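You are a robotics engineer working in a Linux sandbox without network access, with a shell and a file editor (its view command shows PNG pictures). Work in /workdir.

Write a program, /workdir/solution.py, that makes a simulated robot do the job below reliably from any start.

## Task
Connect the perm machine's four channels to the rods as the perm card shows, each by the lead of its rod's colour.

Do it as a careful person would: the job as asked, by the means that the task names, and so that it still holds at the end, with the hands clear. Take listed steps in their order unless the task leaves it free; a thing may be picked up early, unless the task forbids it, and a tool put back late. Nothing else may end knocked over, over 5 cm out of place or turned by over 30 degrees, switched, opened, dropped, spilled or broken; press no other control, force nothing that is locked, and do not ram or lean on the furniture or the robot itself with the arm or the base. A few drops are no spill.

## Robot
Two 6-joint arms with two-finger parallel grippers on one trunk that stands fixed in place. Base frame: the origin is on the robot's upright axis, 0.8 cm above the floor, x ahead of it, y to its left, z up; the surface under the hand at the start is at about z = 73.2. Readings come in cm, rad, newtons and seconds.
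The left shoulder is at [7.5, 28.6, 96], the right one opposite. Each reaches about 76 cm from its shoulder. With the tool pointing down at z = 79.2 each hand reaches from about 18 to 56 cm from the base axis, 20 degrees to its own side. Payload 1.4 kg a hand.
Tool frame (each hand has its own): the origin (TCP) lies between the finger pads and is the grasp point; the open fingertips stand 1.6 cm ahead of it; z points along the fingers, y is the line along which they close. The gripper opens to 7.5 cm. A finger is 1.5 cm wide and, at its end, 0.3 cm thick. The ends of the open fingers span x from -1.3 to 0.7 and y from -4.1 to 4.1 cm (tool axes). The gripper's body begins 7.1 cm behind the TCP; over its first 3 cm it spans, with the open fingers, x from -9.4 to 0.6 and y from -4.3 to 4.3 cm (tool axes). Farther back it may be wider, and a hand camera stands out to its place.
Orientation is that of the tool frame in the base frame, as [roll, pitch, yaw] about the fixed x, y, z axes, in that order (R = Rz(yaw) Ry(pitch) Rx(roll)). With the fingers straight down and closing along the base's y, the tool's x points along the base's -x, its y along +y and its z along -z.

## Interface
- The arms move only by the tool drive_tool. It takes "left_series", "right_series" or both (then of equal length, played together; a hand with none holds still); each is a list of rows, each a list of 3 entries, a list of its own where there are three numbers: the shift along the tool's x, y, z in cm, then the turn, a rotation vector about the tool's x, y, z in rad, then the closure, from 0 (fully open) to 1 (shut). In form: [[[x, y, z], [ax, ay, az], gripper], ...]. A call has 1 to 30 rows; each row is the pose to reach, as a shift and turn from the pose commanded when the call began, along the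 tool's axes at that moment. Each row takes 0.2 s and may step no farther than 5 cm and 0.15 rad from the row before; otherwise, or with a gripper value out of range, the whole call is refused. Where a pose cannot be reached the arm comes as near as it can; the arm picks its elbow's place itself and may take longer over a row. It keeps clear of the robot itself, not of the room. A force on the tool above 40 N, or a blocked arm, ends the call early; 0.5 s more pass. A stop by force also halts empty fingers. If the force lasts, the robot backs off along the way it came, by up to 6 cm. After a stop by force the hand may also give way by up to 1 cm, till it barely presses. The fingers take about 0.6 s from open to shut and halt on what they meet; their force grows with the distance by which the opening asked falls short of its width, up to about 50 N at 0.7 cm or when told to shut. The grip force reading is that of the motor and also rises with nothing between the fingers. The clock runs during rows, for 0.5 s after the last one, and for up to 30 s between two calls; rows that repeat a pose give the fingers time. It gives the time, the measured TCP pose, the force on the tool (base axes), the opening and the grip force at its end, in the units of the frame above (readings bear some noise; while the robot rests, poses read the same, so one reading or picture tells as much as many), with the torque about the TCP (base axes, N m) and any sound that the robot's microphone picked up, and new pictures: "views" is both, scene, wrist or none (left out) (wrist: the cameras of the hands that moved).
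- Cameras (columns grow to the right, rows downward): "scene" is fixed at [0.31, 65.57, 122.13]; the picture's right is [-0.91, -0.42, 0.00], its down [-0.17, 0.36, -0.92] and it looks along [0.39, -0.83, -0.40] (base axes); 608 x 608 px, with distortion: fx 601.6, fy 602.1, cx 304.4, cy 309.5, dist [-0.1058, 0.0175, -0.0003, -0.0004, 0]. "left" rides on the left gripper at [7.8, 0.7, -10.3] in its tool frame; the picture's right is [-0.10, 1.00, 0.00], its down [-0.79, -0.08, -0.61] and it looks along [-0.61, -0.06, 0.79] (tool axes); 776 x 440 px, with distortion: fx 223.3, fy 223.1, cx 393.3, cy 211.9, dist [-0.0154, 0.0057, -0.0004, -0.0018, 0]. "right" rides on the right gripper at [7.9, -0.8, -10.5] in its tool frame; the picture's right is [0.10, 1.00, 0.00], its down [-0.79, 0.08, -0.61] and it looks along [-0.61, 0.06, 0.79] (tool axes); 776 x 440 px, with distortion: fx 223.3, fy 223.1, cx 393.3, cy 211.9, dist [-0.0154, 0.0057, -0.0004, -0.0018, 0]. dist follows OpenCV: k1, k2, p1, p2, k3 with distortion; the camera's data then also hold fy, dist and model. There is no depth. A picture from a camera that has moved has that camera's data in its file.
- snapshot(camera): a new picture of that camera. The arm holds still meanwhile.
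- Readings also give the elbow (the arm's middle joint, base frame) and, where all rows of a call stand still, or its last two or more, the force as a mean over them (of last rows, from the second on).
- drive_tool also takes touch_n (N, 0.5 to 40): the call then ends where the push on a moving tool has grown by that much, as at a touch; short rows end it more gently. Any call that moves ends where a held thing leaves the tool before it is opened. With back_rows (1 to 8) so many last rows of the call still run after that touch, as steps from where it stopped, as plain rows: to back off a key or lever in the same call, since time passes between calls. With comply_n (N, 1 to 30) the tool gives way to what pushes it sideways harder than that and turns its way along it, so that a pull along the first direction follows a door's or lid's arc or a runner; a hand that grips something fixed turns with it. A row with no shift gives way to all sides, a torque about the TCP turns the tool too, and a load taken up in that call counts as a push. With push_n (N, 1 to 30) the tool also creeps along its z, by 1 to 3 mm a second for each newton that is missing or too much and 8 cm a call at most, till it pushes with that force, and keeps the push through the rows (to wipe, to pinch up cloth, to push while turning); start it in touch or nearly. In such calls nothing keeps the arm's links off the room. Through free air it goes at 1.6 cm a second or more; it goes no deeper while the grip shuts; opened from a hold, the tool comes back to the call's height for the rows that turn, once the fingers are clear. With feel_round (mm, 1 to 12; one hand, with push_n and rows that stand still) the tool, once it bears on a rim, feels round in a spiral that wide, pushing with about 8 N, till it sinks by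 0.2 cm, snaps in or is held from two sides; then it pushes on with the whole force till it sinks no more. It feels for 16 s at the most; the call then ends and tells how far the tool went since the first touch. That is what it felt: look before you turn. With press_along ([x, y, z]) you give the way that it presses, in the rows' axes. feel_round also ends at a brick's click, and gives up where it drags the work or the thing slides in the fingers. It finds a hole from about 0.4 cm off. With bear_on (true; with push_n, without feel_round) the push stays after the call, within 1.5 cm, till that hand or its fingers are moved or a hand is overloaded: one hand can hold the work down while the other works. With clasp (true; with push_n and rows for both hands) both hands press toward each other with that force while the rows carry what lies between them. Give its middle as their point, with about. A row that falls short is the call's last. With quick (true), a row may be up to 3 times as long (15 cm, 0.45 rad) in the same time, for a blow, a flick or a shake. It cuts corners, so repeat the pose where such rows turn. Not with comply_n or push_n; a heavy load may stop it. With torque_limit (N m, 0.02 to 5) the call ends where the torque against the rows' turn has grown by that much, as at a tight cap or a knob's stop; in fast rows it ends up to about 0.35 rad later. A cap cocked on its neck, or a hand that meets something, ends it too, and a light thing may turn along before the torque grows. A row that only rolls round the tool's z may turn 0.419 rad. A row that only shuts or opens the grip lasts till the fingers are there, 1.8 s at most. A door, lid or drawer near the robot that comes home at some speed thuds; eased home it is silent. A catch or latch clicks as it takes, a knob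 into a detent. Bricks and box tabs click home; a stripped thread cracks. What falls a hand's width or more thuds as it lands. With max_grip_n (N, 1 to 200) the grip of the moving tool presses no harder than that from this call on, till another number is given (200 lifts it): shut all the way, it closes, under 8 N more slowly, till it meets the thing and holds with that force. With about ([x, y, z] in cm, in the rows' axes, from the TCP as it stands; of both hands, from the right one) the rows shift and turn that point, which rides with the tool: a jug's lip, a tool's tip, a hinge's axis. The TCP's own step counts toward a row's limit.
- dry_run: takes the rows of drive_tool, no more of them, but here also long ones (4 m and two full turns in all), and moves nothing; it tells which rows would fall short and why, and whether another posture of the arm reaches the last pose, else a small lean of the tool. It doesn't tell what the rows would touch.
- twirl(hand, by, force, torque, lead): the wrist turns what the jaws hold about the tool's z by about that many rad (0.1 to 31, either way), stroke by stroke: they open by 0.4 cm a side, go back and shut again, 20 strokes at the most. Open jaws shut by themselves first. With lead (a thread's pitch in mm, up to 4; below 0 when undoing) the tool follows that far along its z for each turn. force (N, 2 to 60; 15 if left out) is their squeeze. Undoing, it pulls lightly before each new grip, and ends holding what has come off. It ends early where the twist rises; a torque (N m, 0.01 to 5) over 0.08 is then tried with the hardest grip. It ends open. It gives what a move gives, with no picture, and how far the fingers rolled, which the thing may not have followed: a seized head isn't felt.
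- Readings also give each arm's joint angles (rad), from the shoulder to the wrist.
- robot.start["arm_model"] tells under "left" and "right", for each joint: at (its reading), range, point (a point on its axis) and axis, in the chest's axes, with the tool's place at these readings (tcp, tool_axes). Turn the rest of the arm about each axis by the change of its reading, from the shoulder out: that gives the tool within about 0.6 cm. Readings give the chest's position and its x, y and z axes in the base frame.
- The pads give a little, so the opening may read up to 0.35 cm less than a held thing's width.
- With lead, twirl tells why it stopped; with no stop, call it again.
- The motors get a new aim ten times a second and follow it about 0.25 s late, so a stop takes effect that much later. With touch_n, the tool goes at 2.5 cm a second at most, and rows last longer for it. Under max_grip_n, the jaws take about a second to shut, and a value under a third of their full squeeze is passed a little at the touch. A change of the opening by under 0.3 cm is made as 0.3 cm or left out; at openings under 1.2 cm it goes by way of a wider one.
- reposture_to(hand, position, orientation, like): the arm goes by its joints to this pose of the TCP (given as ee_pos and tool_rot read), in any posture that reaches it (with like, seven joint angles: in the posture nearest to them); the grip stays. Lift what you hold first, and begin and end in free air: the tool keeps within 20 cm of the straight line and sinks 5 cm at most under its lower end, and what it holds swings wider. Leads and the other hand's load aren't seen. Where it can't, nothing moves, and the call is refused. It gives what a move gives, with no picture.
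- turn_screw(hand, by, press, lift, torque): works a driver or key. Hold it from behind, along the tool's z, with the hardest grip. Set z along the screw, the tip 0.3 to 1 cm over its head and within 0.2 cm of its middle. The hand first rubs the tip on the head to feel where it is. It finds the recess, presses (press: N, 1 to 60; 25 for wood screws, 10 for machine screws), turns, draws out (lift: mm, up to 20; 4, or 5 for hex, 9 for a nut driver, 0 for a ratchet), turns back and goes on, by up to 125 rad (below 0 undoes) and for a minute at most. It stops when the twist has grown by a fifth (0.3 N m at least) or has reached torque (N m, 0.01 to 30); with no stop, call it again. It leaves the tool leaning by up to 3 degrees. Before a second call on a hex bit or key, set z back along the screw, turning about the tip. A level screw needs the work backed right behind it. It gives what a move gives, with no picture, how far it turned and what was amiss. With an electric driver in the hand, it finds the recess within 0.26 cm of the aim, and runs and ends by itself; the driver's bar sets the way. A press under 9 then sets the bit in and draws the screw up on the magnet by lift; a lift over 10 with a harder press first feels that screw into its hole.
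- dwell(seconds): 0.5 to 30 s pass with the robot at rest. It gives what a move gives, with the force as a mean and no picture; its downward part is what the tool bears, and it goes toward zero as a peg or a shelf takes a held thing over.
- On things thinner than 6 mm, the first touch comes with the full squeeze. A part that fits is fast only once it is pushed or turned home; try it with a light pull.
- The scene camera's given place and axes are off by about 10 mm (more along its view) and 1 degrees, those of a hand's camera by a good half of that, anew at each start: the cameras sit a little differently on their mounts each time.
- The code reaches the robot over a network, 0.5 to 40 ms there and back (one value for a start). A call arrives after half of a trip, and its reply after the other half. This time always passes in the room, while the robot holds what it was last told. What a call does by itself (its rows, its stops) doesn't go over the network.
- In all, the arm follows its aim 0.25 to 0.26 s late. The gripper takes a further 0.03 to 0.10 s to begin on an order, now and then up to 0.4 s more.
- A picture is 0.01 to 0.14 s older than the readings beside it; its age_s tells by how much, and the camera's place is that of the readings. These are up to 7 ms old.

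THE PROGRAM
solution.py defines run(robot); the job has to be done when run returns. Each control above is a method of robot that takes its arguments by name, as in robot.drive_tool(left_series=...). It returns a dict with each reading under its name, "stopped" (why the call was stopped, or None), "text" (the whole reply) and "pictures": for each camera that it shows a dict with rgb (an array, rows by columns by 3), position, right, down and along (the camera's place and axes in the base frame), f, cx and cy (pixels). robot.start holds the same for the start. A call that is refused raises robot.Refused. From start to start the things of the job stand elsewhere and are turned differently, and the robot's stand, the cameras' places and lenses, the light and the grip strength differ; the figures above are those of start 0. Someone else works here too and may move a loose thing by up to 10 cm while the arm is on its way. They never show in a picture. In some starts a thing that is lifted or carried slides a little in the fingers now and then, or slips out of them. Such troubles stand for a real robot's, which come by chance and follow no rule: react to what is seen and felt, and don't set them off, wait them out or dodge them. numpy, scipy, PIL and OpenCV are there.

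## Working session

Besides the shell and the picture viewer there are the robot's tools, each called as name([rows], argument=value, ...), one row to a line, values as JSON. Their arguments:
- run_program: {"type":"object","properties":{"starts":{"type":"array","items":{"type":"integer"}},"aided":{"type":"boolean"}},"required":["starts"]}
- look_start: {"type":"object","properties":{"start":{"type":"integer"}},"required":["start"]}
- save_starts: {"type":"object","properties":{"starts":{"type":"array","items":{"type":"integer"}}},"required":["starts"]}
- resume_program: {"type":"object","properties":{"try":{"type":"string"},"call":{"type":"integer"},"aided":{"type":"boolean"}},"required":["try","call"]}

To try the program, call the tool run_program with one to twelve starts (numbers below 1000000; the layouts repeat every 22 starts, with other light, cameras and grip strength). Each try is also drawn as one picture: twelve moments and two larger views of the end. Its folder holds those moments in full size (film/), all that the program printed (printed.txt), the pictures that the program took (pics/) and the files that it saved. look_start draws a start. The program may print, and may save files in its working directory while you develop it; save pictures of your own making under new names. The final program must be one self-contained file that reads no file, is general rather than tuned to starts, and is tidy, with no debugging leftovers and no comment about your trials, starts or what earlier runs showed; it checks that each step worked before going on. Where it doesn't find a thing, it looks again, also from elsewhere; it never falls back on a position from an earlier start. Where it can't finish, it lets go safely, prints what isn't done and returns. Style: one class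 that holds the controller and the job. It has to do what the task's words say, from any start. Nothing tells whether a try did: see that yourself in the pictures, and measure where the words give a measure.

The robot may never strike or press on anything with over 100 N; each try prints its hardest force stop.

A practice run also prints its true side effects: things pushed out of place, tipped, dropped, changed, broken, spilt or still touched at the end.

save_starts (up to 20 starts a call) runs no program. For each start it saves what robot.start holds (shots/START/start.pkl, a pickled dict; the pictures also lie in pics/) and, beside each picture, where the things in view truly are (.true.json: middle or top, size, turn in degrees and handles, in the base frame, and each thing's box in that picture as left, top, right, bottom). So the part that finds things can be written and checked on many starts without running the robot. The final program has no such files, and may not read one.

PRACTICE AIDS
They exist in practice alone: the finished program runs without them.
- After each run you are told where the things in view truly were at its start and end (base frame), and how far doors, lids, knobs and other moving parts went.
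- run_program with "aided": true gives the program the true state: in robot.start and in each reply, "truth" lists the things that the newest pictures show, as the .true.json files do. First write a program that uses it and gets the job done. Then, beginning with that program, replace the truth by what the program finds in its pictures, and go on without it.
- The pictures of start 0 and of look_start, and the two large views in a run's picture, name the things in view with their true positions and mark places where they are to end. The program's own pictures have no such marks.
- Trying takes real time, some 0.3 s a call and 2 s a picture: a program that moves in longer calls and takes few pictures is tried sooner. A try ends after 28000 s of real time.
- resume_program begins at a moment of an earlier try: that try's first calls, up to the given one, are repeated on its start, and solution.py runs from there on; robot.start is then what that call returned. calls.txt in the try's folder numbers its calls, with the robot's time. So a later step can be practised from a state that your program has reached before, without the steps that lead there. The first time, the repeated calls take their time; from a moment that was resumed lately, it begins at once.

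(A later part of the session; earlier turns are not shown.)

View /workdir/v/a.png

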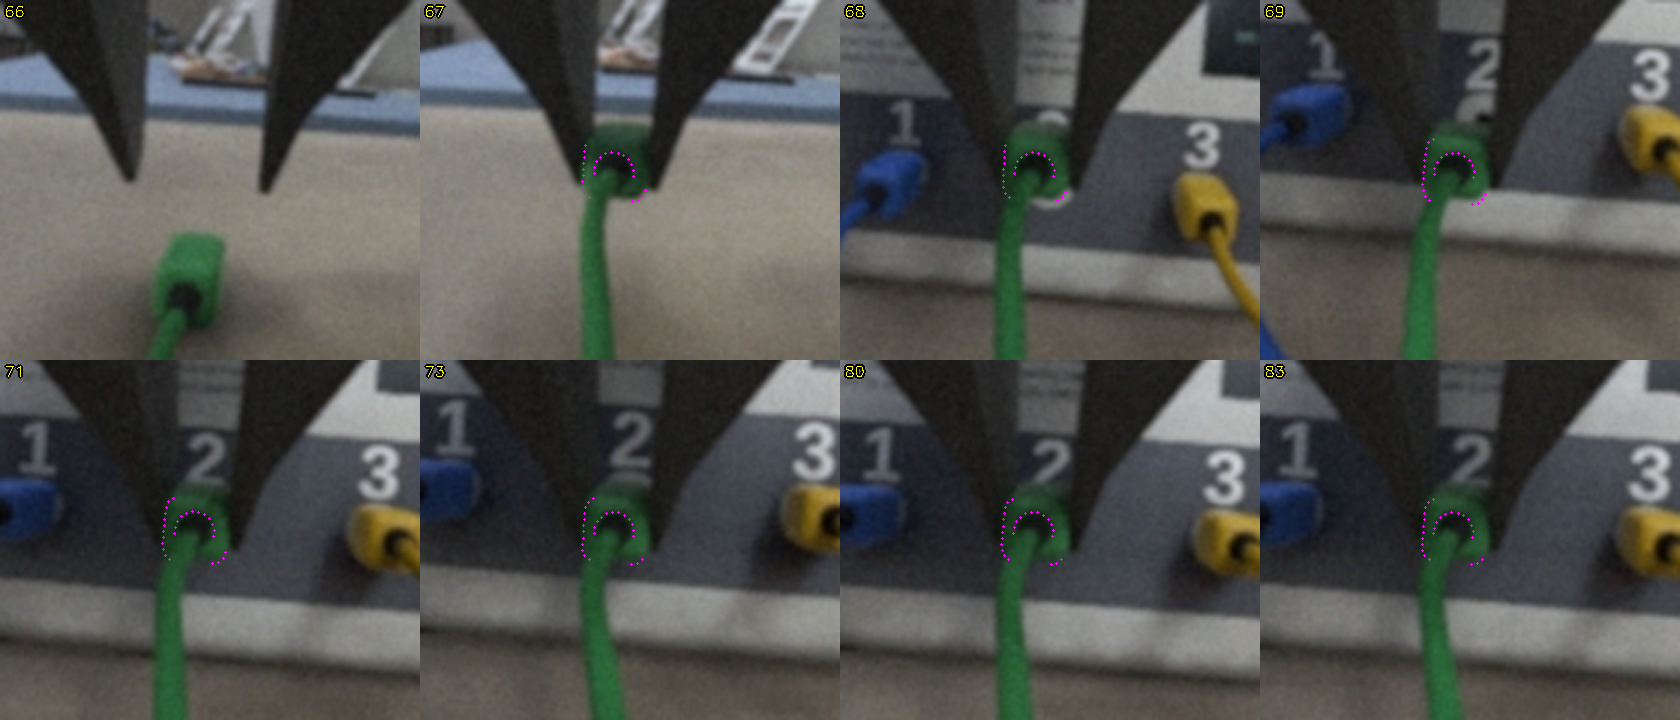

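```bash
cd /workdir; ls; wc -l src/*; cat dev/mk.py dev/ed.py; cat src/00_head* src/10_arm*
```

```text
dev
pics
runs
shots
solution.py
src
src_v1
src_v2
src_v3
src_v4
start0
v
  215 src/00_head.py
  167 src/10_arm.py
   83 src/15_travel.py
   93 src/20_filter.py
  235 src/30_pictures.py
  157 src/40_leads.py
  167 src/50_survey.py
  252 src/60_plan.py
  350 src/70_handle.py
  101 src/80_job.py
 1820 total
"""mk.py final | mk.py EXP [rundir call]"""
import sys,glob,pickle,zlib,base64
src=''.join(open(f).read() for f in sorted(glob.glob('/workdir/src/[0-9]*.py')))
if sys.argv[1]=='final':
    out=''.join(l for l in src.splitlines(True) if not l.rstrip().endswith('#D'))
else:
    saved=None
    if len(sys.argv)>2:
        log=pickle.load(open(f'/workdir/runs/{sys.argv[2]}/log.pkl','rb'))
        saved=base64.b64encode(zlib.compress(pickle.dumps([e for e in log if e[0]=='mark' and e[1]==int(sys.argv[3])][-1][2])))
    exp='def experiment(job):\n    job.work()\n' if sys.argv[1]=='dev' else open(f'/workdir/dev/{sys.argv[1]}.py').read()
    out=src+open('/workdir/dev/wrap.py').read()+f'\n\nSAVED={saved!r}\n'+exp
compile(out,'s','exec'); open('/workdir/solution.py','w').write(out); print(len(out.splitlines()),'lines')
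import glob
def rep(old,new,count=1):
    hits=[f for f in sorted(glob.glob('/workdir/src/[0-9]*.py')) if old in open(f).read()]
    assert len(hits)==1 or (count==0 and hits),('files',hits,old[:60])
    for f in hits:
        s=open(f).read()
        assert count==0 or s.count(old)==count,(s.count(old),old[:60])
        open(f,'w').write(s.replace(old,new))
def method(name,text):
    import re
    hits=[f for f in sorted(glob.glob('/workdir/src/[0-9]*.py')) if f'    def {name}(' in open(f).read()]
    assert len(hits)==1,(name,hits)
    s=open(hits[0]).read()
    m=re.search(r'(    @staticmethod\n)?    def '+name+r'\(.*?\n(?=    def |    @|    # ---|\Z)',s,re.S)
    open(hits[0],'w').write(s[:m.start()]+(text.strip('\n')+'\n\n' if text.strip() else '')+s[m.end():])
"""Wire the perm machine's four channels to the rods as the perm card shows.

Lengths are in cm. A pose is (origin, axes). The hand frame sits at the TCP with z from the
fingertips to the wrist and x away from the camera. The machine's and the holder's frames sit
under the middle of their fronts with x along the sockets; a plug's sits in the middle of its
body with x along its pin.

One Kalman filter holds the arms' joint errors, the camera mounts, the table's height and the
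poses of the things. It is fed by fitting the things' outlines to the hand cameras' pictures.
"""
import itertools
from contextlib import suppress
from types import SimpleNamespace

import cv2
import numpy as np
from scipy import ndimage
from scipy.spatial import ConvexHull
from scipy.spatial.transform import Rotation

SIDE = {"left": 1, "right": -1}
OTHER = {"left": "right", "right": "left"}
COLOURS = ("red", "green", "blue", "yellow")
TONES = {"light": (.33, .33, .33), "dark": (-.33, -.33, -.33), "red": (.8, -1., 0.),
         "green": (-.9, 1., 0.), "blue": (-.8, 0., 1.), "yellow": (.35, .45, -1.)}
UNITS = ("machine", "holder")

# The parts.
UNIT_HEIGHT = {"machine": 11.7, "holder": 6.7}
UNIT_WIDTH, UNIT_DEPTH = 20.6, 12.
SOCKETS = np.array([(0, y, 4.05) for y in (7.2, 2.4, -2.4, -7.2)])
RING_RADIUS, CAP_RADIUS, CAP_DEPTH = .81, 1.59, 1.31
BAND = ((-9.97, 9.97), (1.89, 6.62))
DISPLAY = ((-9.44, -2.10), (7.90, 10.88))
PLUG_HALF = np.array([1.36, .68, .68])
PLUG_ROUNDING, PIN, BOOT, CORD = .28, 1.38, 1.08, 42.

# The hand. FINGER_EDGE is a finger's outline as its camera sees it, y from the pad outward.
TOOL_TO_HAND = np.diag([-1., 1., -1.])
FINGER_EDGE = np.array([(-.65, 2.26, 5.4), (-.63, 2.18, 4.62), (-.63, .68, 1.02), (-.64, .21, -1.63),
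                        (-.54, -.03, -1.76), (.68, -.07, -1.56), (3.97, .09, 2.2)])
FINGER = np.array([(x, y, z) for x, thick, z in [
    (-.6, .3, -1.75), (.7, .3, -1.56), (-.63, .7, 1), (-.63, 1.5, 3), (-.65, 2.3, 5.4), (1.9, .6, -.4),
    (3.2, .9, .9), (5.2, 1.5, 2.3), (7.3, 2, 3.6), (9.4, 2.3, 4.8)] for y in (0, thick)])
HOUSING = np.array([(x, side * y, z) for side in (1, -1) for x, y, z in [
    (0, 4.5, 7), (4.5, 4.5, 7), (9.4, 4.5, 7), (9.4, 0, 7), (0, 4.5, 10), (9.4, 4.5, 10),
    (-9.3, 2.2, 9), (-6.5, 2.2, 11), (-10.5, 2.2, 11.5), (1, 3, 15), (9, 5, 13), (11, 5, 18), (2, 4, 24)]])
FINGERTIP = np.array([0, 0, -1.6])
FULL_OPENING, GRASP_OPENING, HELD_OPENING = 7.5, 2.7, 1.3
WORK_TILT = 45
DIRECT = (WORK_TILT, False, 0, 0)

# The arm, from the shoulder out.
JOINTS = [0, 1, 3, 4, 5, 6]
STIFFNESS = np.array([80., 80., 80., 10., 10., 10.])
FLEX = np.array([.001, .001, .001, .009, .009, .009])
BACKLASH = np.array([.0028, 0, 0, 0, .001, .001])
PLAY = np.array([.0025, .0015, .001, .0015, .0025, .0025])
ELBOW_FOLD = 2.77

# Where each quantity lies in the filter's state.
SLOTS = {name: slice(6 * i, 6 * i + 6) for i, name in enumerate(
    [(kind, hand) for hand in SIDE for kind in ("offset", "play", "mount")]
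    + ["machine", "holder", "plug", "held"])}
TABLE = 6 * len(SLOTS)
UP = np.array([0., 0., 1.])
WIDE_SEARCH = (7, 6, 5, 4, 3, 2, 2)
ATTITUDES = tuple(itertools.product((0, .2), (0, .52, -.52)))  # pitch, roll
LYING_SPREAD = (1., 1., .15, .3, .06, .15)
RAISED_SPREAD = (.6, .6, .3, .3, .2, .3)
STANDING_SPREAD = (.6, .6, .08, .04, .012, .01)
PUSHED_SPREAD = (.6, .4, .3, .05, .03, .03)


def turn(vector):
    return cv2.Rodrigues(np.array(vector, float))[0]


def turn_vector(axes):
    return Rotation.from_matrix(axes).as_rotvec()


def axes_of(yaw, pitch=0., roll=0.):
    return turn([0, 0, yaw]) @ turn([0, pitch, 0]) @ turn([roll, 0, 0])


def compose(a, b):
    return a[0] + a[1] @ b[0], a[1] @ b[1]


def invert(a):
    return -a[1].T @ a[0], a[1].T


def place(pose, points):
    return np.asarray(points, float) @ pose[1].T + pose[0]


def lattice(*axes):
    return np.array(list(itertools.product(*axes)), float)


def norm(vectors):
    return np.linalg.norm(vectors, axis=-1)


def disc(centre, radius):
    angles = np.linspace(0, 2 * np.pi, 32, endpoint=False)
    return centre + radius * np.c_[0 * angles, np.cos(angles), np.sin(angles)]


def rounded_box(half, radius):
    ways = lattice(*[(0, .5, 1)] * 3)
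    ways = ways[ways.max(1) == 1]
    corner = half - radius + radius * ways / norm(ways)[:, None]
    return np.vstack([corner * signs for signs in lattice(*[(-1, 1)] * 3)])


def box_distance(points, low, high):
    beyond = np.maximum(low - points, points - high)
    return norm(np.maximum(beyond, 0)) + np.minimum(beyond.max(-1), 0)


def shifted(pose, shift):
    return pose[0] + shift, pose[1]


def heading(pose):
    return np.arctan2(pose[1][1, 0], pose[1][0, 0])


def facing(pose, way):
    """A level pose, turned half round if it points against this way."""
    return pose[0], pose[1] @ axes_of(np.pi * (pose[1][:, 0] @ way < 0))


def level(pose):
    return pose[0], axes_of(heading(pose))


def unrolled(pose):
    """A plug's pose without its roll, and without its pitch unless that is marked."""
    pitch = -np.arcsin(pose[1][2, 0])
    return pose[0], axes_of(heading(pose), pitch * (abs(pitch) > .12))


def grip(tilt, backward=False, lean=0, skew=0):
    """The hand's pose in the frame of a lying plug, with the fingertips just off the table."""
    tilt, lean, skew = np.radians([tilt, lean, skew])
    axes = axes_of(np.pi * backward, -tilt)
    tips = FINGER[[0, 2]] @ axes.T
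    height = (.15 - PLUG_HALF[2] + .5 * abs(np.sin(lean))) / np.cos(lean) - tips[:, 2].min()
    return compose((np.zeros(3), axes_of(skew, 0, lean)), (np.array([-tips[:, 0].mean(), 0, height]), axes))


def gape(hold):
    """The opening that the fingers need for a hold."""
    return GRASP_OPENING + 2.4 * abs(hold[1][0, 1])


def new_step(cost, hand, plug, socket, way=DIRECT, tow=None, pin=None):
    """A step takes a plug to its socket, or to a spot on the table, or tows its cord along a path."""
    return SimpleNamespace(cost=cost, hand=hand, plug=plug, socket=socket, way=way, tow=tow, pin=pin, spot=None)


def sample(image, pixels):
    pixels = np.asarray(pixels, np.float32)
    grid = pixels.reshape(-1, *pixels.shape[-2:])
    values = cv2.remap(image, grid[..., 0], grid[..., 1], cv2.INTER_LINEAR)
    return values.reshape(pixels.shape[:-1] + image.shape[2:])


PLUG_BODY = rounded_box(PLUG_HALF, PLUG_ROUNDING)
PLUG_BOOT = np.vstack([disc([-PLUG_HALF[0], 0, 0], .42), disc([-PLUG_HALF[0] - BOOT, 0, 0], .3)])
CAP = np.vstack([disc([x, 0, 0], CAP_RADIUS) for x in (0, CAP_DEPTH)])
PIN_TIP = np.array([PLUG_HALF[0] + PIN, 0, 0])
HOME_DEPTH, SHALLOW = 1.2, .7
PUSHES = ((12, 2.5), (15, 2.5), (18, 2.5), (20, 3), (21, 3), (22, 3), (24, 3.5), (26, 3.5), (28, 3.5))  # N, degrees
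CELL = .2
TABLE_GRID = np.stack(np.meshgrid(np.arange(14, 80, CELL), np.arange(-64, 64, CELL), 0), -1)[:, :, 0]


class Trouble(Exception):
    """A step didn't work."""


class PermJob:
    """The controller and the job."""

    def __init__(self, robot):
        self.robot = robot
        self.reading = robot.start
        self.arms = {hand: self.build_arm(hand) for hand in SIDE}
        self.state = np.zeros(TABLE + 1)
        self.covariance = np.zeros((TABLE + 1, TABLE + 1))
        self.state[TABLE], self.covariance[TABLE, TABLE] = 74., 1.5 ** 2
        for hand in SIDE:
            self.assume(("offset", hand), 0, [.02, .03, .03, .045, .04, .06])
            self.assume(("play", hand), 0, PLAY)
            self.assume(("mount", hand), 0, [.4, .4, .8, .008, .008, .008])
        self.known = set()
        self.card = None
        self.rods = None
        self.seated = {}
        self.holding = None
        self.at_work = set(SIDE)
        self.colour = None
        self.loose = []
        self.glimpses = {}
        self.cords = None
        self.table_points = []
        self.sounds = ""
        self.attempts = []
        self.pushed = []

    # ------------------------------------------------------------------ kinematics

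    def build_arm(self, hand):
        start = self.robot.start
        model, picture = start["arm_model"][hand], start["pictures"][hand]
        chest = np.array(start["chest position"], float)
        axes = np.array(model["axis"], float)[JOINTS]
        tool = Rotation.from_matrix(np.array(model["tool_axes"]).T).as_matrix()
        rest = chest + model["tcp"], tool @ TOOL_TO_HAND
        lens = np.array([picture[way] for way in ("right", "down", "along")]).T
        camera = np.array(picture["position"], float), Rotation.from_matrix(lens).as_matrix()
        angles, limits = np.array(model["at"], float)[JOINTS], np.array(model["range"], float)[JOINTS].T
        limits[1, 2] = ELBOW_FOLD
        return SimpleNamespace(
            zero=angles, rest=rest, limits=limits,
            points=chest + np.array(model["point"])[JOINTS], axes=axes / norm(axes)[:, None],
            camera=compose(invert(rest), camera), command=angles.copy(), closure=0., grey=np.ones(3),
            sag=np.zeros(6), load=np.zeros(6), lash=np.zeros(6), adrift=False,
            friction=np.array([.008, .02, .016, .013, .014, .008]))

    def links(self, hand, angles):
        """The hand's pose, and a point on each joint's axis and its direction."""
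        arm = self.arms[hand]
        moved, points, axes = (np.zeros(3), np.eye(3)), [], []
        for point, axis, change in zip(arm.points, arm.axes, angles - arm.zero):
            points.append(moved[0] + moved[1] @ point)
            axes.append(moved[1] @ axis)
            step = turn(axis * change)
            moved = compose(moved, (point - step @ point, step))
        return compose(moved, arm.rest), np.array(points), np.array(axes)

    def jacobian(self, hand, angles, at=(0, 0, 0)):
        pose, points, axes = self.links(hand, angles)
        return np.vstack([np.cross(axes, place(pose, at) - points).T, axes.T])

    def motors(self, hand):
        return np.array(self.reading[hand + "_joint angles"], float)[JOINTS]

    def droop(self, hand, angles):
        """How far each joint lies from its motor, by backlash, the arm's weight and its push."""
        pose, points, axes = self.links(hand, angles)
        masses = np.array([0, 1.5, 1., .45, .4, .75])
        middles = np.vstack([(points[:-1] + points[1:]) / 2, place(pose, [4, 0, 9])])
        weight = [-.0981 * masses[i:] @ np.cross(axes[i], middles[i:] - points[i])[:, 2] for i in range(6)]
        return self.arms[hand].lash + FLEX * (weight - .75 * self.arms[hand].load)

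    def joint_error(self, hand, state):
        return state[SLOTS["offset", hand]] + state[SLOTS["play", hand]]

    def true_angles(self, hand, motors=None):
        motors = self.motors(hand) if motors is None else motors
        return motors + self.droop(hand, motors) + self.joint_error(hand, self.state)

    def hand_pose(self, hand, motors=None):
        return self.links(hand, self.true_angles(hand, motors))[0]

    def reach(self, hand, pose, seed=None, margin=.04):
        """Motor angles that truly put the hand at a pose, or None."""
        arm = self.arms[hand]
        if seed is None:
            outward = pose[0] - arm.points[0]
            bearing = np.arctan2(outward[1], outward[0])
            across = axes_of(-bearing) @ pose[1][:, 1]
            roll = np.arctan2(-across[0], across[1])
            seed = np.array([-SIDE[hand] * bearing, .7, 1.8, .3, 1.57, SIDE[hand] * roll])
        low, high = arm.limits[0] + margin, arm.limits[1] - margin
        motors = np.clip(seed, low, high)
        error = self.true_angles(hand, motors) - motors
        for _ in range(16):
            at, points, axes = self.links(hand, motors + error)
            miss = np.r_[pose[0] - at[0], 20 * turn_vector(pose[1] @ at[1].T)]
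            if norm(miss) < .005:
                return motors
            slopes = np.c_[np.cross(axes, at[0] - points), 20 * axes]
            step = np.linalg.solve(slopes @ slopes.T + .1 * np.eye(6), slopes @ miss)
            motors = np.clip(motors + step * min(1, .5 / abs(step).max()), low, high)
        return None

    # ------------------------------------------------------------------ motion

    def take(self, reply):
        """Keep a reply's readings; a joint that has moved may lie anywhere in its play."""
        before = {hand: self.motors(hand) for hand in SIDE}
        self.reading = reply
        self.sounds += str(reply.get("heard") or "")
        for hand in SIDE:
            kept = np.exp(-abs(self.motors(hand) - before[hand]) / .01 - .02)
            slot = SLOTS["play", hand]
            self.state[slot] *= kept
            self.covariance[slot] *= kept[:, None]
            self.covariance[:, slot] *= kept
            self.loosen(("play", hand), PLAY * np.sqrt(1 - kept ** 2))

    def drive(self, hand, commands, hold=0):
        """Send joint commands, one a row. False if the robot cut them short."""
        arm = self.arms[hand]
        rows, last = [], arm.command
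        for command in list(commands) + [commands[-1]] * hold:
            shift, axes = compose(invert(self.links(hand, last)[0]), self.links(hand, command)[0])
            count = int(max(norm(shift) / 4.5, norm(turn_vector(axes)) / .135)) + 1
            rows += list(np.linspace(last, command, count + 1)[1:])
            last = command
        while rows:
            sent, origin, series = arm.command, invert(self.links(hand, arm.command)[0]), []
            while rows and len(series) < 30 and (not series or norm(series[-1][1]) < 2.5):
                arm.command = rows.pop(0)
                shift, axes = compose(origin, self.links(hand, arm.command)[0])
                series.append([(TOOL_TO_HAND @ shift).tolist(),
                               (TOOL_TO_HAND @ turn_vector(axes)).tolist(), arm.closure])
            try:
                self.take(self.robot.drive_tool(**{hand + "_series": series}))
            except self.robot.Refused:
                arm.command = sent
                return False
            arm.adrift |= "out of reach" in self.reading["text"]
            if self.reading["stopped"]:
                arm.command, arm.load = self.motors(hand), np.zeros(6)
                return False
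        return True

    def follow(self, hand, path, hold=4, learn=True, bias=0.):
        """Take the motors along a path, leading each by its friction and backlash."""
        arm = self.arms[hand]
        last, way, run, commands = self.motors(hand), np.zeros(6), np.zeros(6), []
        slack = arm.lash
        for angles in path:
            step, last = angles - last, angles
            run = np.where(step * run > 0, run + step, np.where(step == 0, run, step))
            way = np.clip(way + step / .0015, -1, 1)
            arm.lash = np.clip(arm.lash - 2 * step, -BACKLASH, BACKLASH)
            commands.append(angles + slack - arm.lash + arm.sag + way * arm.friction)
        if not self.drive(hand, np.array(commands) + bias, hold):
            return False
        if learn and hold > 2:
            short = np.clip(last + slack - arm.lash - self.motors(hand), -.008, .008) * (abs(run) > .02)
            arm.sag += .2 * short
            arm.friction = np.clip(arm.friction + .2 * short * way, .002, .06)
        return True

    def line(self, hand, start, pose, speed):
        """Motor angles along a straight line that eases to its end, or None."""
        begin = self.hand_pose(hand, start)
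        shift, spin = pose[0] - begin[0], turn_vector(pose[1] @ begin[1].T)
        count = int(max(norm(shift) / (.2 * speed), norm(spin) / .09)) + 2
        path = [start]
        for part in np.sin(np.linspace(0, np.pi / 2, count + 1)[1:]):
            path.append(self.reach(hand, (begin[0] + part * shift, turn(part * spin) @ begin[1]), path[-1], .01))
            if path[-1] is None:
                return None
        return path[1:]

    def slide(self, hand, pose, speed=6., hold=4, learn=True):
        path = self.line(hand, self.motors(hand), pose, speed)
        return path is not None and self.follow(hand, path, hold, learn)

    @staticmethod
    def swing(start, goal):
        count = int(abs(goal - start).max() / .08) + 3
        return [start + part * (goal - start) for part in np.sin(np.linspace(0, np.pi / 2, count)[1:]) ** 2]

    def set_opening(self, hand, opening, hold=4):
        self.arms[hand].closure = float(1 - opening / FULL_OPENING)
        return self.drive(hand, [self.arms[hand].command], hold)

    def opening(self, hand):
        return self.reading[hand + "_width"]
```

```bash
cd /workdir; cat src/70_handle*
```

```text
    # ------------------------------------------------------------------ handling a plug

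    def settle(self, hand, pose, back, tolerance):
        """Slide to a pose; where friction leaves the hand off it, draw back and aim off by as much."""
        aim = pose
        for again in (True, True, False):
            if not self.slide(hand, aim, 3.5):
                raise Trouble("the hand was stopped on its way")
            miss = self.hand_pose(hand)[0] - pose[0]
            self.note("settle", miss @ level(pose)[1])  #D
            if norm(miss) > 1.3:
                raise Trouble("something is in the hand's way")
            if not again or (abs(miss @ level(pose)[1]) < tolerance).all():
                return
            aim = shifted(aim, -.6 * np.clip(miss, -.5, .5))
            self.slide(hand, shifted(aim, back), hold=1, learn=False)

    def finger_place(self, shot, hold):
        """A shift of the hold that keeps the fingertips off the cords beside the plug."""
        lowest = min(place(hold, FINGER[[0, 2]]), key=lambda point: point[2])
        camera = compose(invert(unrolled(self.pose("plug"))), self.camera(shot))
        cords = sum(shot.masks.values())
        body = np.int32(self.project(shot, self.camera(shot, "plug"), PLUG_BODY * 1.15).round())
        cv2.fillConvexPoly(cords, cv2.convexHull(body), 0)
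        sweep = lattice(lowest[0] + np.linspace(-.4, .4, 5), (-1.5, -1.25, -1, 1, 1.25, 1.5), [-.45])
        blocked, along = min((sample(cords, self.project(shot, camera, sweep + [x, 0, 0])).mean() + .03 * abs(x), x)
                             for x in (0, -.4, .3))
        self.note("finger place", blocked, along)  #D
        return np.array([along, 0, 0]) if blocked < .04 else np.array([0, 0, .33])

    def hover(self, hand, plug, hold):
        """Bring the open hand over a plug and find the plug again from there."""
        self.colour = plug.colour
        self.arms[hand].closure = 1 - gape(hold) / FULL_OPENING
        for _ in range(3):
            if not self.travel(hand, shifted(compose(plug.pose, hold), 6 * UP)):
                raise Trouble("the hand didn't get over the plug")
            shot = self.observe(hand)
            if not self.accept(self.fit_plug(shot, plug.pose, np.arange(-2, 3) * .15, 2), .6):
                raise Trouble("the plug isn't where it was")
            before, plug.pose = plug.pose, unrolled(self.pose("plug"))
            self.note("hover", plug.pose[0] - before[0], np.degrees(heading(plug.pose) - heading(before)))  #D
            if self.grasp_cost(hand, plug.pose, hold, plug, 0) == np.inf:
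                break
            if before[1][:, 0] @ plug.pose[1][:, 0] > .97:
                return shot
        raise Trouble("the plug can't be taken as it lies")

    def pick(self, hand, plug, hold):
        """Take hold of a plug, looking at it again on the way down."""
        hold = shifted(hold, self.finger_place(self.hover(hand, plug, hold), hold))
        if not self.slide(hand, shifted(compose(plug.pose, hold), 2 * UP)):
            raise Trouble("the hand can't get down to the plug")
        self.loosen("plug", [.05, .05, .02, .02, .01, .01])
        result = self.fit(self.observe(hand), "plug", radii=WIDE_SEARCH)
        self.note("plug", result.count, result.match, result.surprise, getattr(result, "state", self.state)[SLOTS["plug"]])  #D
        if result.count and not self.accept(result, .5):
            raise Trouble("the plug doesn't show between the fingers")
        self.settle(hand, compose(unrolled(self.pose("plug")), hold), 1.6 * UP, (.3, .3, .16))
        self.take_hold(hand)

    def take_hold(self, hand):
        """Shut the fingers on the plug between them."""
        self.set_opening(hand, 0, 5)
        self.note("width", self.opening(hand), self.reading[hand + "_finger_force"])  #D
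        if abs(self.opening(hand) - HELD_OPENING) > .2:
            raise Trouble("the fingers didn't shut on the plug alone")
        origin, axes = compose(invert(self.hand_pose(hand)), self.pose("plug"))
        yaw = np.pi * (axes[1, 1] < 0)
        pitch = np.arctan2(-axes[2, 0], np.cos(yaw) * axes[0, 0])
        self.assume("held", [origin[0], 0, origin[2], yaw, pitch, 0], np.zeros(6))
        self.holding = hand

    def check_hold(self, shot, doubt=.01):
        """Measure how the plug lies in the fingers, as it may have slid."""
        if self.opening(shot.hand) < HELD_OPENING - .4:
            self.holding = None
            raise Trouble("the plug slipped out of the fingers")
        slot, axes = SLOTS["held"], self.pose("held")[1]
        values = self.state[slot] * [1, 1, 1, 0, 1, 0] + [0, 0, 0, np.pi * (axes[1, 1] < 0), 0, 0]
        for along, across, pitch, radii, match in ((doubt, doubt + .1, .04, (4, 3, 2, 2), .7),
                                                   (.2, .5, .15 if shot.backdrop else .06, WIDE_SEARCH, .6)):
            self.assume("held", values, [0, 0, 0, .015, pitch, .015])
            self.covariance[slot, slot][:3, :3] = axes @ np.diag(np.square([along, .05, across])) @ axes.T
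            result = self.fit(shot, "held", radii=radii)
            self.note("held" if pitch < .05 else "HELD again", result.count, result.match, result.surprise, getattr(result, "state", self.state)[slot], self.opening(shot.hand))  #D
            if self.accept(result, match, 16):
                return

    def carry(self, hand, pose):
        """Take the held plug somewhere; if its cord holds it back, haul in slack by going beyond."""
        arrived = self.travel(hand, pose)
        short = np.clip(pose[0] - self.hand_pose(hand)[0], [-9, -9, 0], [0, 9, 9])
        if arrived and norm(short[:2]) > 1.2:
            self.note("NOTE haul", short, self.reading[hand + "_force"])  #D
            self.slide(hand, shifted(pose, 2.5 * short / norm(short)), learn=False)
            arrived = self.slide(hand, pose, learn=False)
        if not arrived:
            raise Trouble("the plug didn't get to its place")

    def put_down(self, hand, spot):
        """Lay the held plug on the table and lift the hand off it."""
        target = compose(spot, invert(self.pose("held")))
        lowest = place(target, self.hand_points(HELD_OPENING))[:, 2].min() - self.state[TABLE]
        target = shifted(target, max(.05, .15 - lowest) * UP)
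        self.carry(hand, shifted(target, 2 * UP))
        self.slide(hand, target, 3.5)
        self.let_go(hand)

    def let_go(self, hand, back=0.):
        """Open the fingers and lift them off; toward the robot if the arm can't go straight up."""
        self.set_opening(hand, max(GRASP_OPENING, min(self.opening(hand) + .8, 5)))
        self.holding = None
        pose = self.hand_pose(hand)
        inward = -axes_of(self.bearing(hand, pose[0]))[:, 0]
        for shift in (level(pose)[1] @ [-back, 0, 4], 2 * inward + 4 * UP, 4 * inward + 3 * UP):
            if self.slide(hand, shifted(pose, shift), hold=0):
                return

    # ------------------------------------------------------------------ freeing a lead

    def tow(self, step):
        """Take a cord off the table and haul it along."""
        hand, pose, hold = step.hand, step.plug.pose, grip(*step.way)
        self.colour = step.plug.colour
        self.arms[hand].closure = 1 - GRASP_OPENING / FULL_OPENING
        for move, height in ((self.travel, 6), (self.slide, 2.5)):
            if not move(hand, shifted(compose(pose, hold), height * UP)):
                raise Trouble("the hand didn't get over the cord")
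            pieces = self.cord_pieces([self.observe(hand)], pose[0][2])
            near = [origin for origin, _ in pieces if norm(origin - pose[0]) < 2.5]
            if not near:
                raise Trouble("the cord isn't where it was")
            self.note("cord", near[norm(near - pose[0]).argmin()] - pose[0])  #D
            pose = near[norm(near - pose[0]).argmin()], pose[1]
        self.settle(hand, compose(pose, hold), 1.6 * UP, .6)
        self.set_opening(hand, 0, 5)
        self.note("cord width", self.opening(hand), self.look(hand) and "")  #D
        if not .08 < self.opening(hand) < .7:
            raise Trouble("the fingers didn't shut on the cord alone")
        for station in [shifted(pose, 2 * UP)] + step.tow:
            if not self.slide(hand, compose(station, hold), learn=False):
                raise Trouble("its cord can't be hauled along")
            self.note("towed", self.opening(hand), self.reading[hand + "_force"], self.look(hand) and "")  #D
        self.let_go(hand)

    def heave(self, hand, pose, force):
        """Slide to a pose while the fingertips come to exert a force."""
        arm, motors = self.arms[hand], self.motors(hand)
        load = self.jacobian(hand, motors, FINGERTIP)[:3].T @ force / 100
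        path = self.line(hand, motors, pose, 1) or [motors] * 4
        loads, arm.load = np.linspace(arm.load, load, len(path) + 1)[1:], load
        return self.follow(hand, path, 3, False, loads / STIFFNESS)

    def ease_off(self, hand, command, rows):
        """End a push by going to a command that has none in it."""
        arm = self.arms[hand]
        arm.load = np.zeros(6)
        self.drive(hand, np.linspace(arm.command, command, rows + 1)[1:])

    def find_tipped(self, hand, unit, touched):
        """Find a unit that may be tipped, with the fingertips near a point of it; how far they have crept up."""
        shot, tips, yaw = self.look(hand), place(self.hand_pose(hand), FINGERTIP), heading(self.pose(unit))
        guesses, slips = [], np.arange(-2.4, 2.5, .2)
        for axes in (axes_of(yaw, pitch) for pitch in np.arange(0, .41, .05)):
            self.assume_pose(unit, (tips - axes @ touched, axes), PUSHED_SPREAD)
            shift, score = self.best_shift(shot, unit, lattice([0], slips, slips))
            guesses.append((score, shifted(self.pose(unit), axes @ shift)))
        guesses.sort(key=lambda guess: -guess[0])
        if not self.pursue(shot, unit, [pose for _, pose in guesses[:3]]):
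            raise Trouble(f"the {unit} got away from the fingers")
        return (place(invert(self.pose(unit)), tips) - touched)[2]

    def tip_up(self, hand, unit, lift):
        """Raise the front of a unit that the hand touches by tipping it on its back edge."""
        touch = compose(invert(self.pose(unit)), self.hand_pose(hand))
        way = axes_of(heading(self.pose(unit)), -.05 if unit == "machine" else -1.4)[:, 0]
        force, risen = 4., 0.
        for _ in range(24):
            if force > 24 or not self.heave(hand, shifted(compose(self.pose(unit), touch), .4 * way), force * way):
                break
            crept = self.find_tipped(hand, unit, place(touch, FINGERTIP))
            before, risen = risen, self.pose(unit)[0][2] - self.state[TABLE]
            self.note("heave", force, crept, self.state[SLOTS[unit]], self.reading[hand + "_force"], self.motors(hand)[2])  #D
            if risen > lift:
                return
            if crept > 1.8:
                break
            force += np.interp(risen - before, (.05, .4, 3), (1.2, 0, -5))
        raise Trouble(f"the {unit} can't be raised off it")

    def free_lead(self, step):
        """Draw the held lead out from under a unit while the other hand raises that."""
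        hand, helper, pin = step.hand, OTHER[step.hand], step.pin
        apart, shut = (4.5, 2.6) if pin.unit == "holder" else (0, 0)
        self.arms[helper].closure = 1 - apart / FULL_OPENING
        if not self.travel(helper, shifted(self.tipping_pose(helper, pin.unit), [-3, 0, 3])):
            raise Trouble(f"the other hand didn't get to the {pin.unit}")
        self.observe(helper)
        self.mark("at unit")  #D
        self.settle(helper, self.tipping_pose(helper, pin.unit), np.array([-1.5, 0, 1.5]), .6)
        self.set_opening(helper, shut)
        lowered = self.reach(helper, shifted(self.hand_pose(helper), [-1, 0, -1]), self.motors(helper), -.1)
        standing = self.state[SLOTS[pin.unit]] * [1, 1, 0, 1, 0, 0]
        try:
            if step.plug is pin.plug:
                self.tip_up(helper, pin.unit, .5)
                self.slide(hand, shifted(self.hand_pose(hand), [-pin.depth - 6, 0, -1]), 4, 0)
            else:
                self.tip_up(helper, pin.unit, min(1.9 / (1 - pin.depth / UNIT_DEPTH), 3))
            far = self.drawn_out(step)[0] + 6 * UP, step.spot[1]
            if not any(self.travel(hand, compose(pose, invert(self.pose("held"))))
                       for pose in (far, shifted(step.spot, 6 * UP))):
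                raise Trouble(f"it didn't come out from under the {pin.unit}")
            self.note("drawn", self.hand_pose(step.hand)[0], far[0], self.look(helper) and "")  #D
        finally:
            self.ease_off(helper, lowered, 24)
            self.assume(pin.unit, standing, STANDING_SPREAD)
            self.let_go(helper, 4)

    # ------------------------------------------------------------------ plugging in

    def pin_place(self, hand, socket):
        """Where the held plug's tip is from the mouth of a socket: depth, left and up."""
        tip = place(self.hand_pose(hand), place(self.pose("held"), PIN_TIP))
        return place(invert(self.pose(socket[0])), tip) - SOCKETS[socket[1]]

    def aim(self, socket, depth, aside=(0, 0)):
        plug = compose(self.socket_pose(socket, depth), (np.array([0, *aside]), np.eye(3)))
        return compose(plug, invert(self.pose("held")))

    def refind_unit(self, shot, unit):
        """Make sure of a unit that may have been moved."""
        if unit in shot.units:
            return True
        self.loosen(unit, [2, 2, .05, .1, .01, .01])
        return self.track_unit(shot, unit) or self.search_unit(shot, unit)

    def line_up(self, hand, socket, aside):
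        """Bring the held plug's tip to just before a socket."""
        if norm(self.pin_place(hand, socket)) > 4:
            far, near = (shifted(self.aim(socket, depth), 2.5 * UP) for depth in (-3.5, -1.9))
            self.carry(hand, near if self.reach(hand, far) is None else far)
        lead = np.zeros(2)
        for number in range(12):
            shot = self.observe(hand)
            if not self.refind_unit(shot, socket[0]):
                raise Trouble(f"the {socket[0]} doesn't show")
            tip = self.pin_place(hand, socket)
            shot.backdrop = socket[0] if tip[0] > -2.6 and norm(tip[1:]) < .8 else None
            self.check_hold(shot)
            tip = self.pin_place(hand, socket)
            self.note("line up", tip)  #D
            miss = tip[1:] - aside
            if tip[0] > -1 and norm(miss) < .1 + .025 * number:
                return
            if tip[0] > -1:
                lead -= .4 * np.clip(miss, -.3, .3)
            if self.clearance(place(self.aim(socket, HOME_DEPTH), self.hand_points(HELD_OPENING))) < -.1:
                raise Trouble("the plug lies badly in the fingers")
            depth = -.55 if -2.6 < tip[0] < -1 and norm(miss) < .8 else -1.9
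            move = self.travel if norm(tip) > 7 else self.slide
            if not move(hand, self.aim(socket, depth, aside + lead)):
                raise Trouble("the plug didn't get to its socket")
        raise Trouble("the plug doesn't line up with its socket")

    def press(self, hand, socket, force, rock, rest, circle=0., rows=12):
        """Push the plug along its socket while rocking it about the pin, or circling with the tip."""
        arm, motors = self.arms[hand], self.motors(hand)
        depth = self.pin_place(hand, socket)[0]
        seat = self.socket_pose(socket, depth + .1 * np.sign(force))
        seat = np.array([*seat[0][:2], rest[0][2]]), axes_of(heading(seat) - heading(rest)) @ rest[1]
        pivot = PIN_TIP - [max(depth, 0) / 2, 0, 0]
        ramp = np.minimum(np.arange(1, rows + 1) / 5, 1)[:, None]
        loads, path = arm.load + ramp * (force * self.push_torques(hand, motors, socket) - arm.load), []
        for row, arm.load in enumerate(loads, 1):
            round_way = np.array([0, np.cos(row * np.pi / 3), np.sin(row * np.pi / 3)]) * min(1, (rows - row) / 3)
            lean = turn(np.radians(rock) * round_way)
            plug = compose(seat, (pivot - lean @ pivot + circle * round_way, lean))
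            reached = self.reach(hand, compose(plug, invert(self.pose("held"))), motors, 0)
            motors = motors if reached is None else reached
            path.append(motors)
        self.follow(hand, path, 1, False, loads / STIFFNESS)

    def gauge(self, hand, socket, before):
        """The pin's depth; the unit may have gone along with the hand since that was at `before`."""
        shot = self.look(hand)
        shot.backdrop = unit = socket[0]
        self.check_hold(shot)
        stood = self.pose(unit)
        moved = self.hand_pose(hand)[0] - before[0]
        mouth = place(stood, SOCKETS[socket[1]]) + moved * [1, 1, 0]
        guesses = [(mouth - axes @ SOCKETS[socket[1]], axes)
                   for axes in (axes_of(heading(stood) + yaw) for yaw in (0, .08, -.08))]
        self.pursue(shot, unit, [stood] + guesses)
        self.note("gauge", self.pin_place(hand, socket), "unit", self.state[SLOTS[unit]][:3], np.degrees(self.state[SLOTS[unit]][3:]), "F", self.reading[hand + "_force"])  #D
        return self.pin_place(hand, socket)[0]

    def shove(self, hand, socket, force, rock, rest):
        """Press, then measure the pin's depth."""
        before = self.hand_pose(hand)
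        self.note("press", force)  #D
        self.press(hand, socket, force, rock, rest)
        return self.gauge(hand, socket, before)

    def enter(self, hand, socket, aside, rest):
        """Feel the lined-up pin into its socket; True if it has gone in."""
        self.slide(hand, self.aim(socket, .35, aside), 1.5, 1, False)
        first = self.shove(hand, socket, 3, 1, rest)
        for circle in (.15, .3):
            self.press(hand, socket, 4, 1.5, rest, circle)
            if self.shove(hand, socket, 8, 2, rest) > min(first + .18, .55):
                return True
        return False

    def push_home(self, hand, socket, aside=None):
        """Work a plug in until it snaps. One that was lined up, with `aside`, is drawn out if it won't."""
        unit, arm, earlier = socket[0], self.arms[hand], len(self.sounds)
        rest, standing = self.socket_pose(socket, HOME_DEPTH), self.state[SLOTS[unit]].copy()
        try:
            depth = 0.
            for force, rock in PUSHES if aside is None or self.enter(hand, socket, aside, rest) else ():
                depth = self.shove(hand, socket, force, rock, rest)
                if self.sounds.rfind("snap", earlier) > self.sounds.rfind("pop", earlier):
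                    self.press(hand, socket, min(force, 14), 1, rest, rows=6)
                    self.press(hand, socket, 0, 0, rest, rows=6)
                    return True
                if depth < .25:
                    break
            self.press(hand, socket, 0, 0, rest, rows=6)
            for force in (3, 5, 7, 9, 11):
                if aside and depth > .3 and norm(self.socket_pose(socket, HOME_DEPTH)[0] - rest[0]) < 2.5:
                    depth = self.shove(hand, socket, -force, 2, rest)
            if depth > .3:
                raise Trouble("the plug sticks in its socket without a snap")
            return False
        finally:
            self.ease_off(hand, self.motors(hand) + arm.sag, 3)
            standing[[0, 1, 3]] = self.state[SLOTS[unit]][[0, 1, 3]]
            self.assume(unit, standing, STANDING_SPREAD)

    def plug_in(self, hand, socket):
        for aside in ((0, 0), (0, .2), (0, -.2)):
            self.line_up(hand, socket, aside)
            self.mark("lined up")  #D
            if self.push_home(hand, socket, aside):
                return
            self.slide(hand, self.aim(socket, -2), 3)
        raise Trouble("the plug didn't go home")
```

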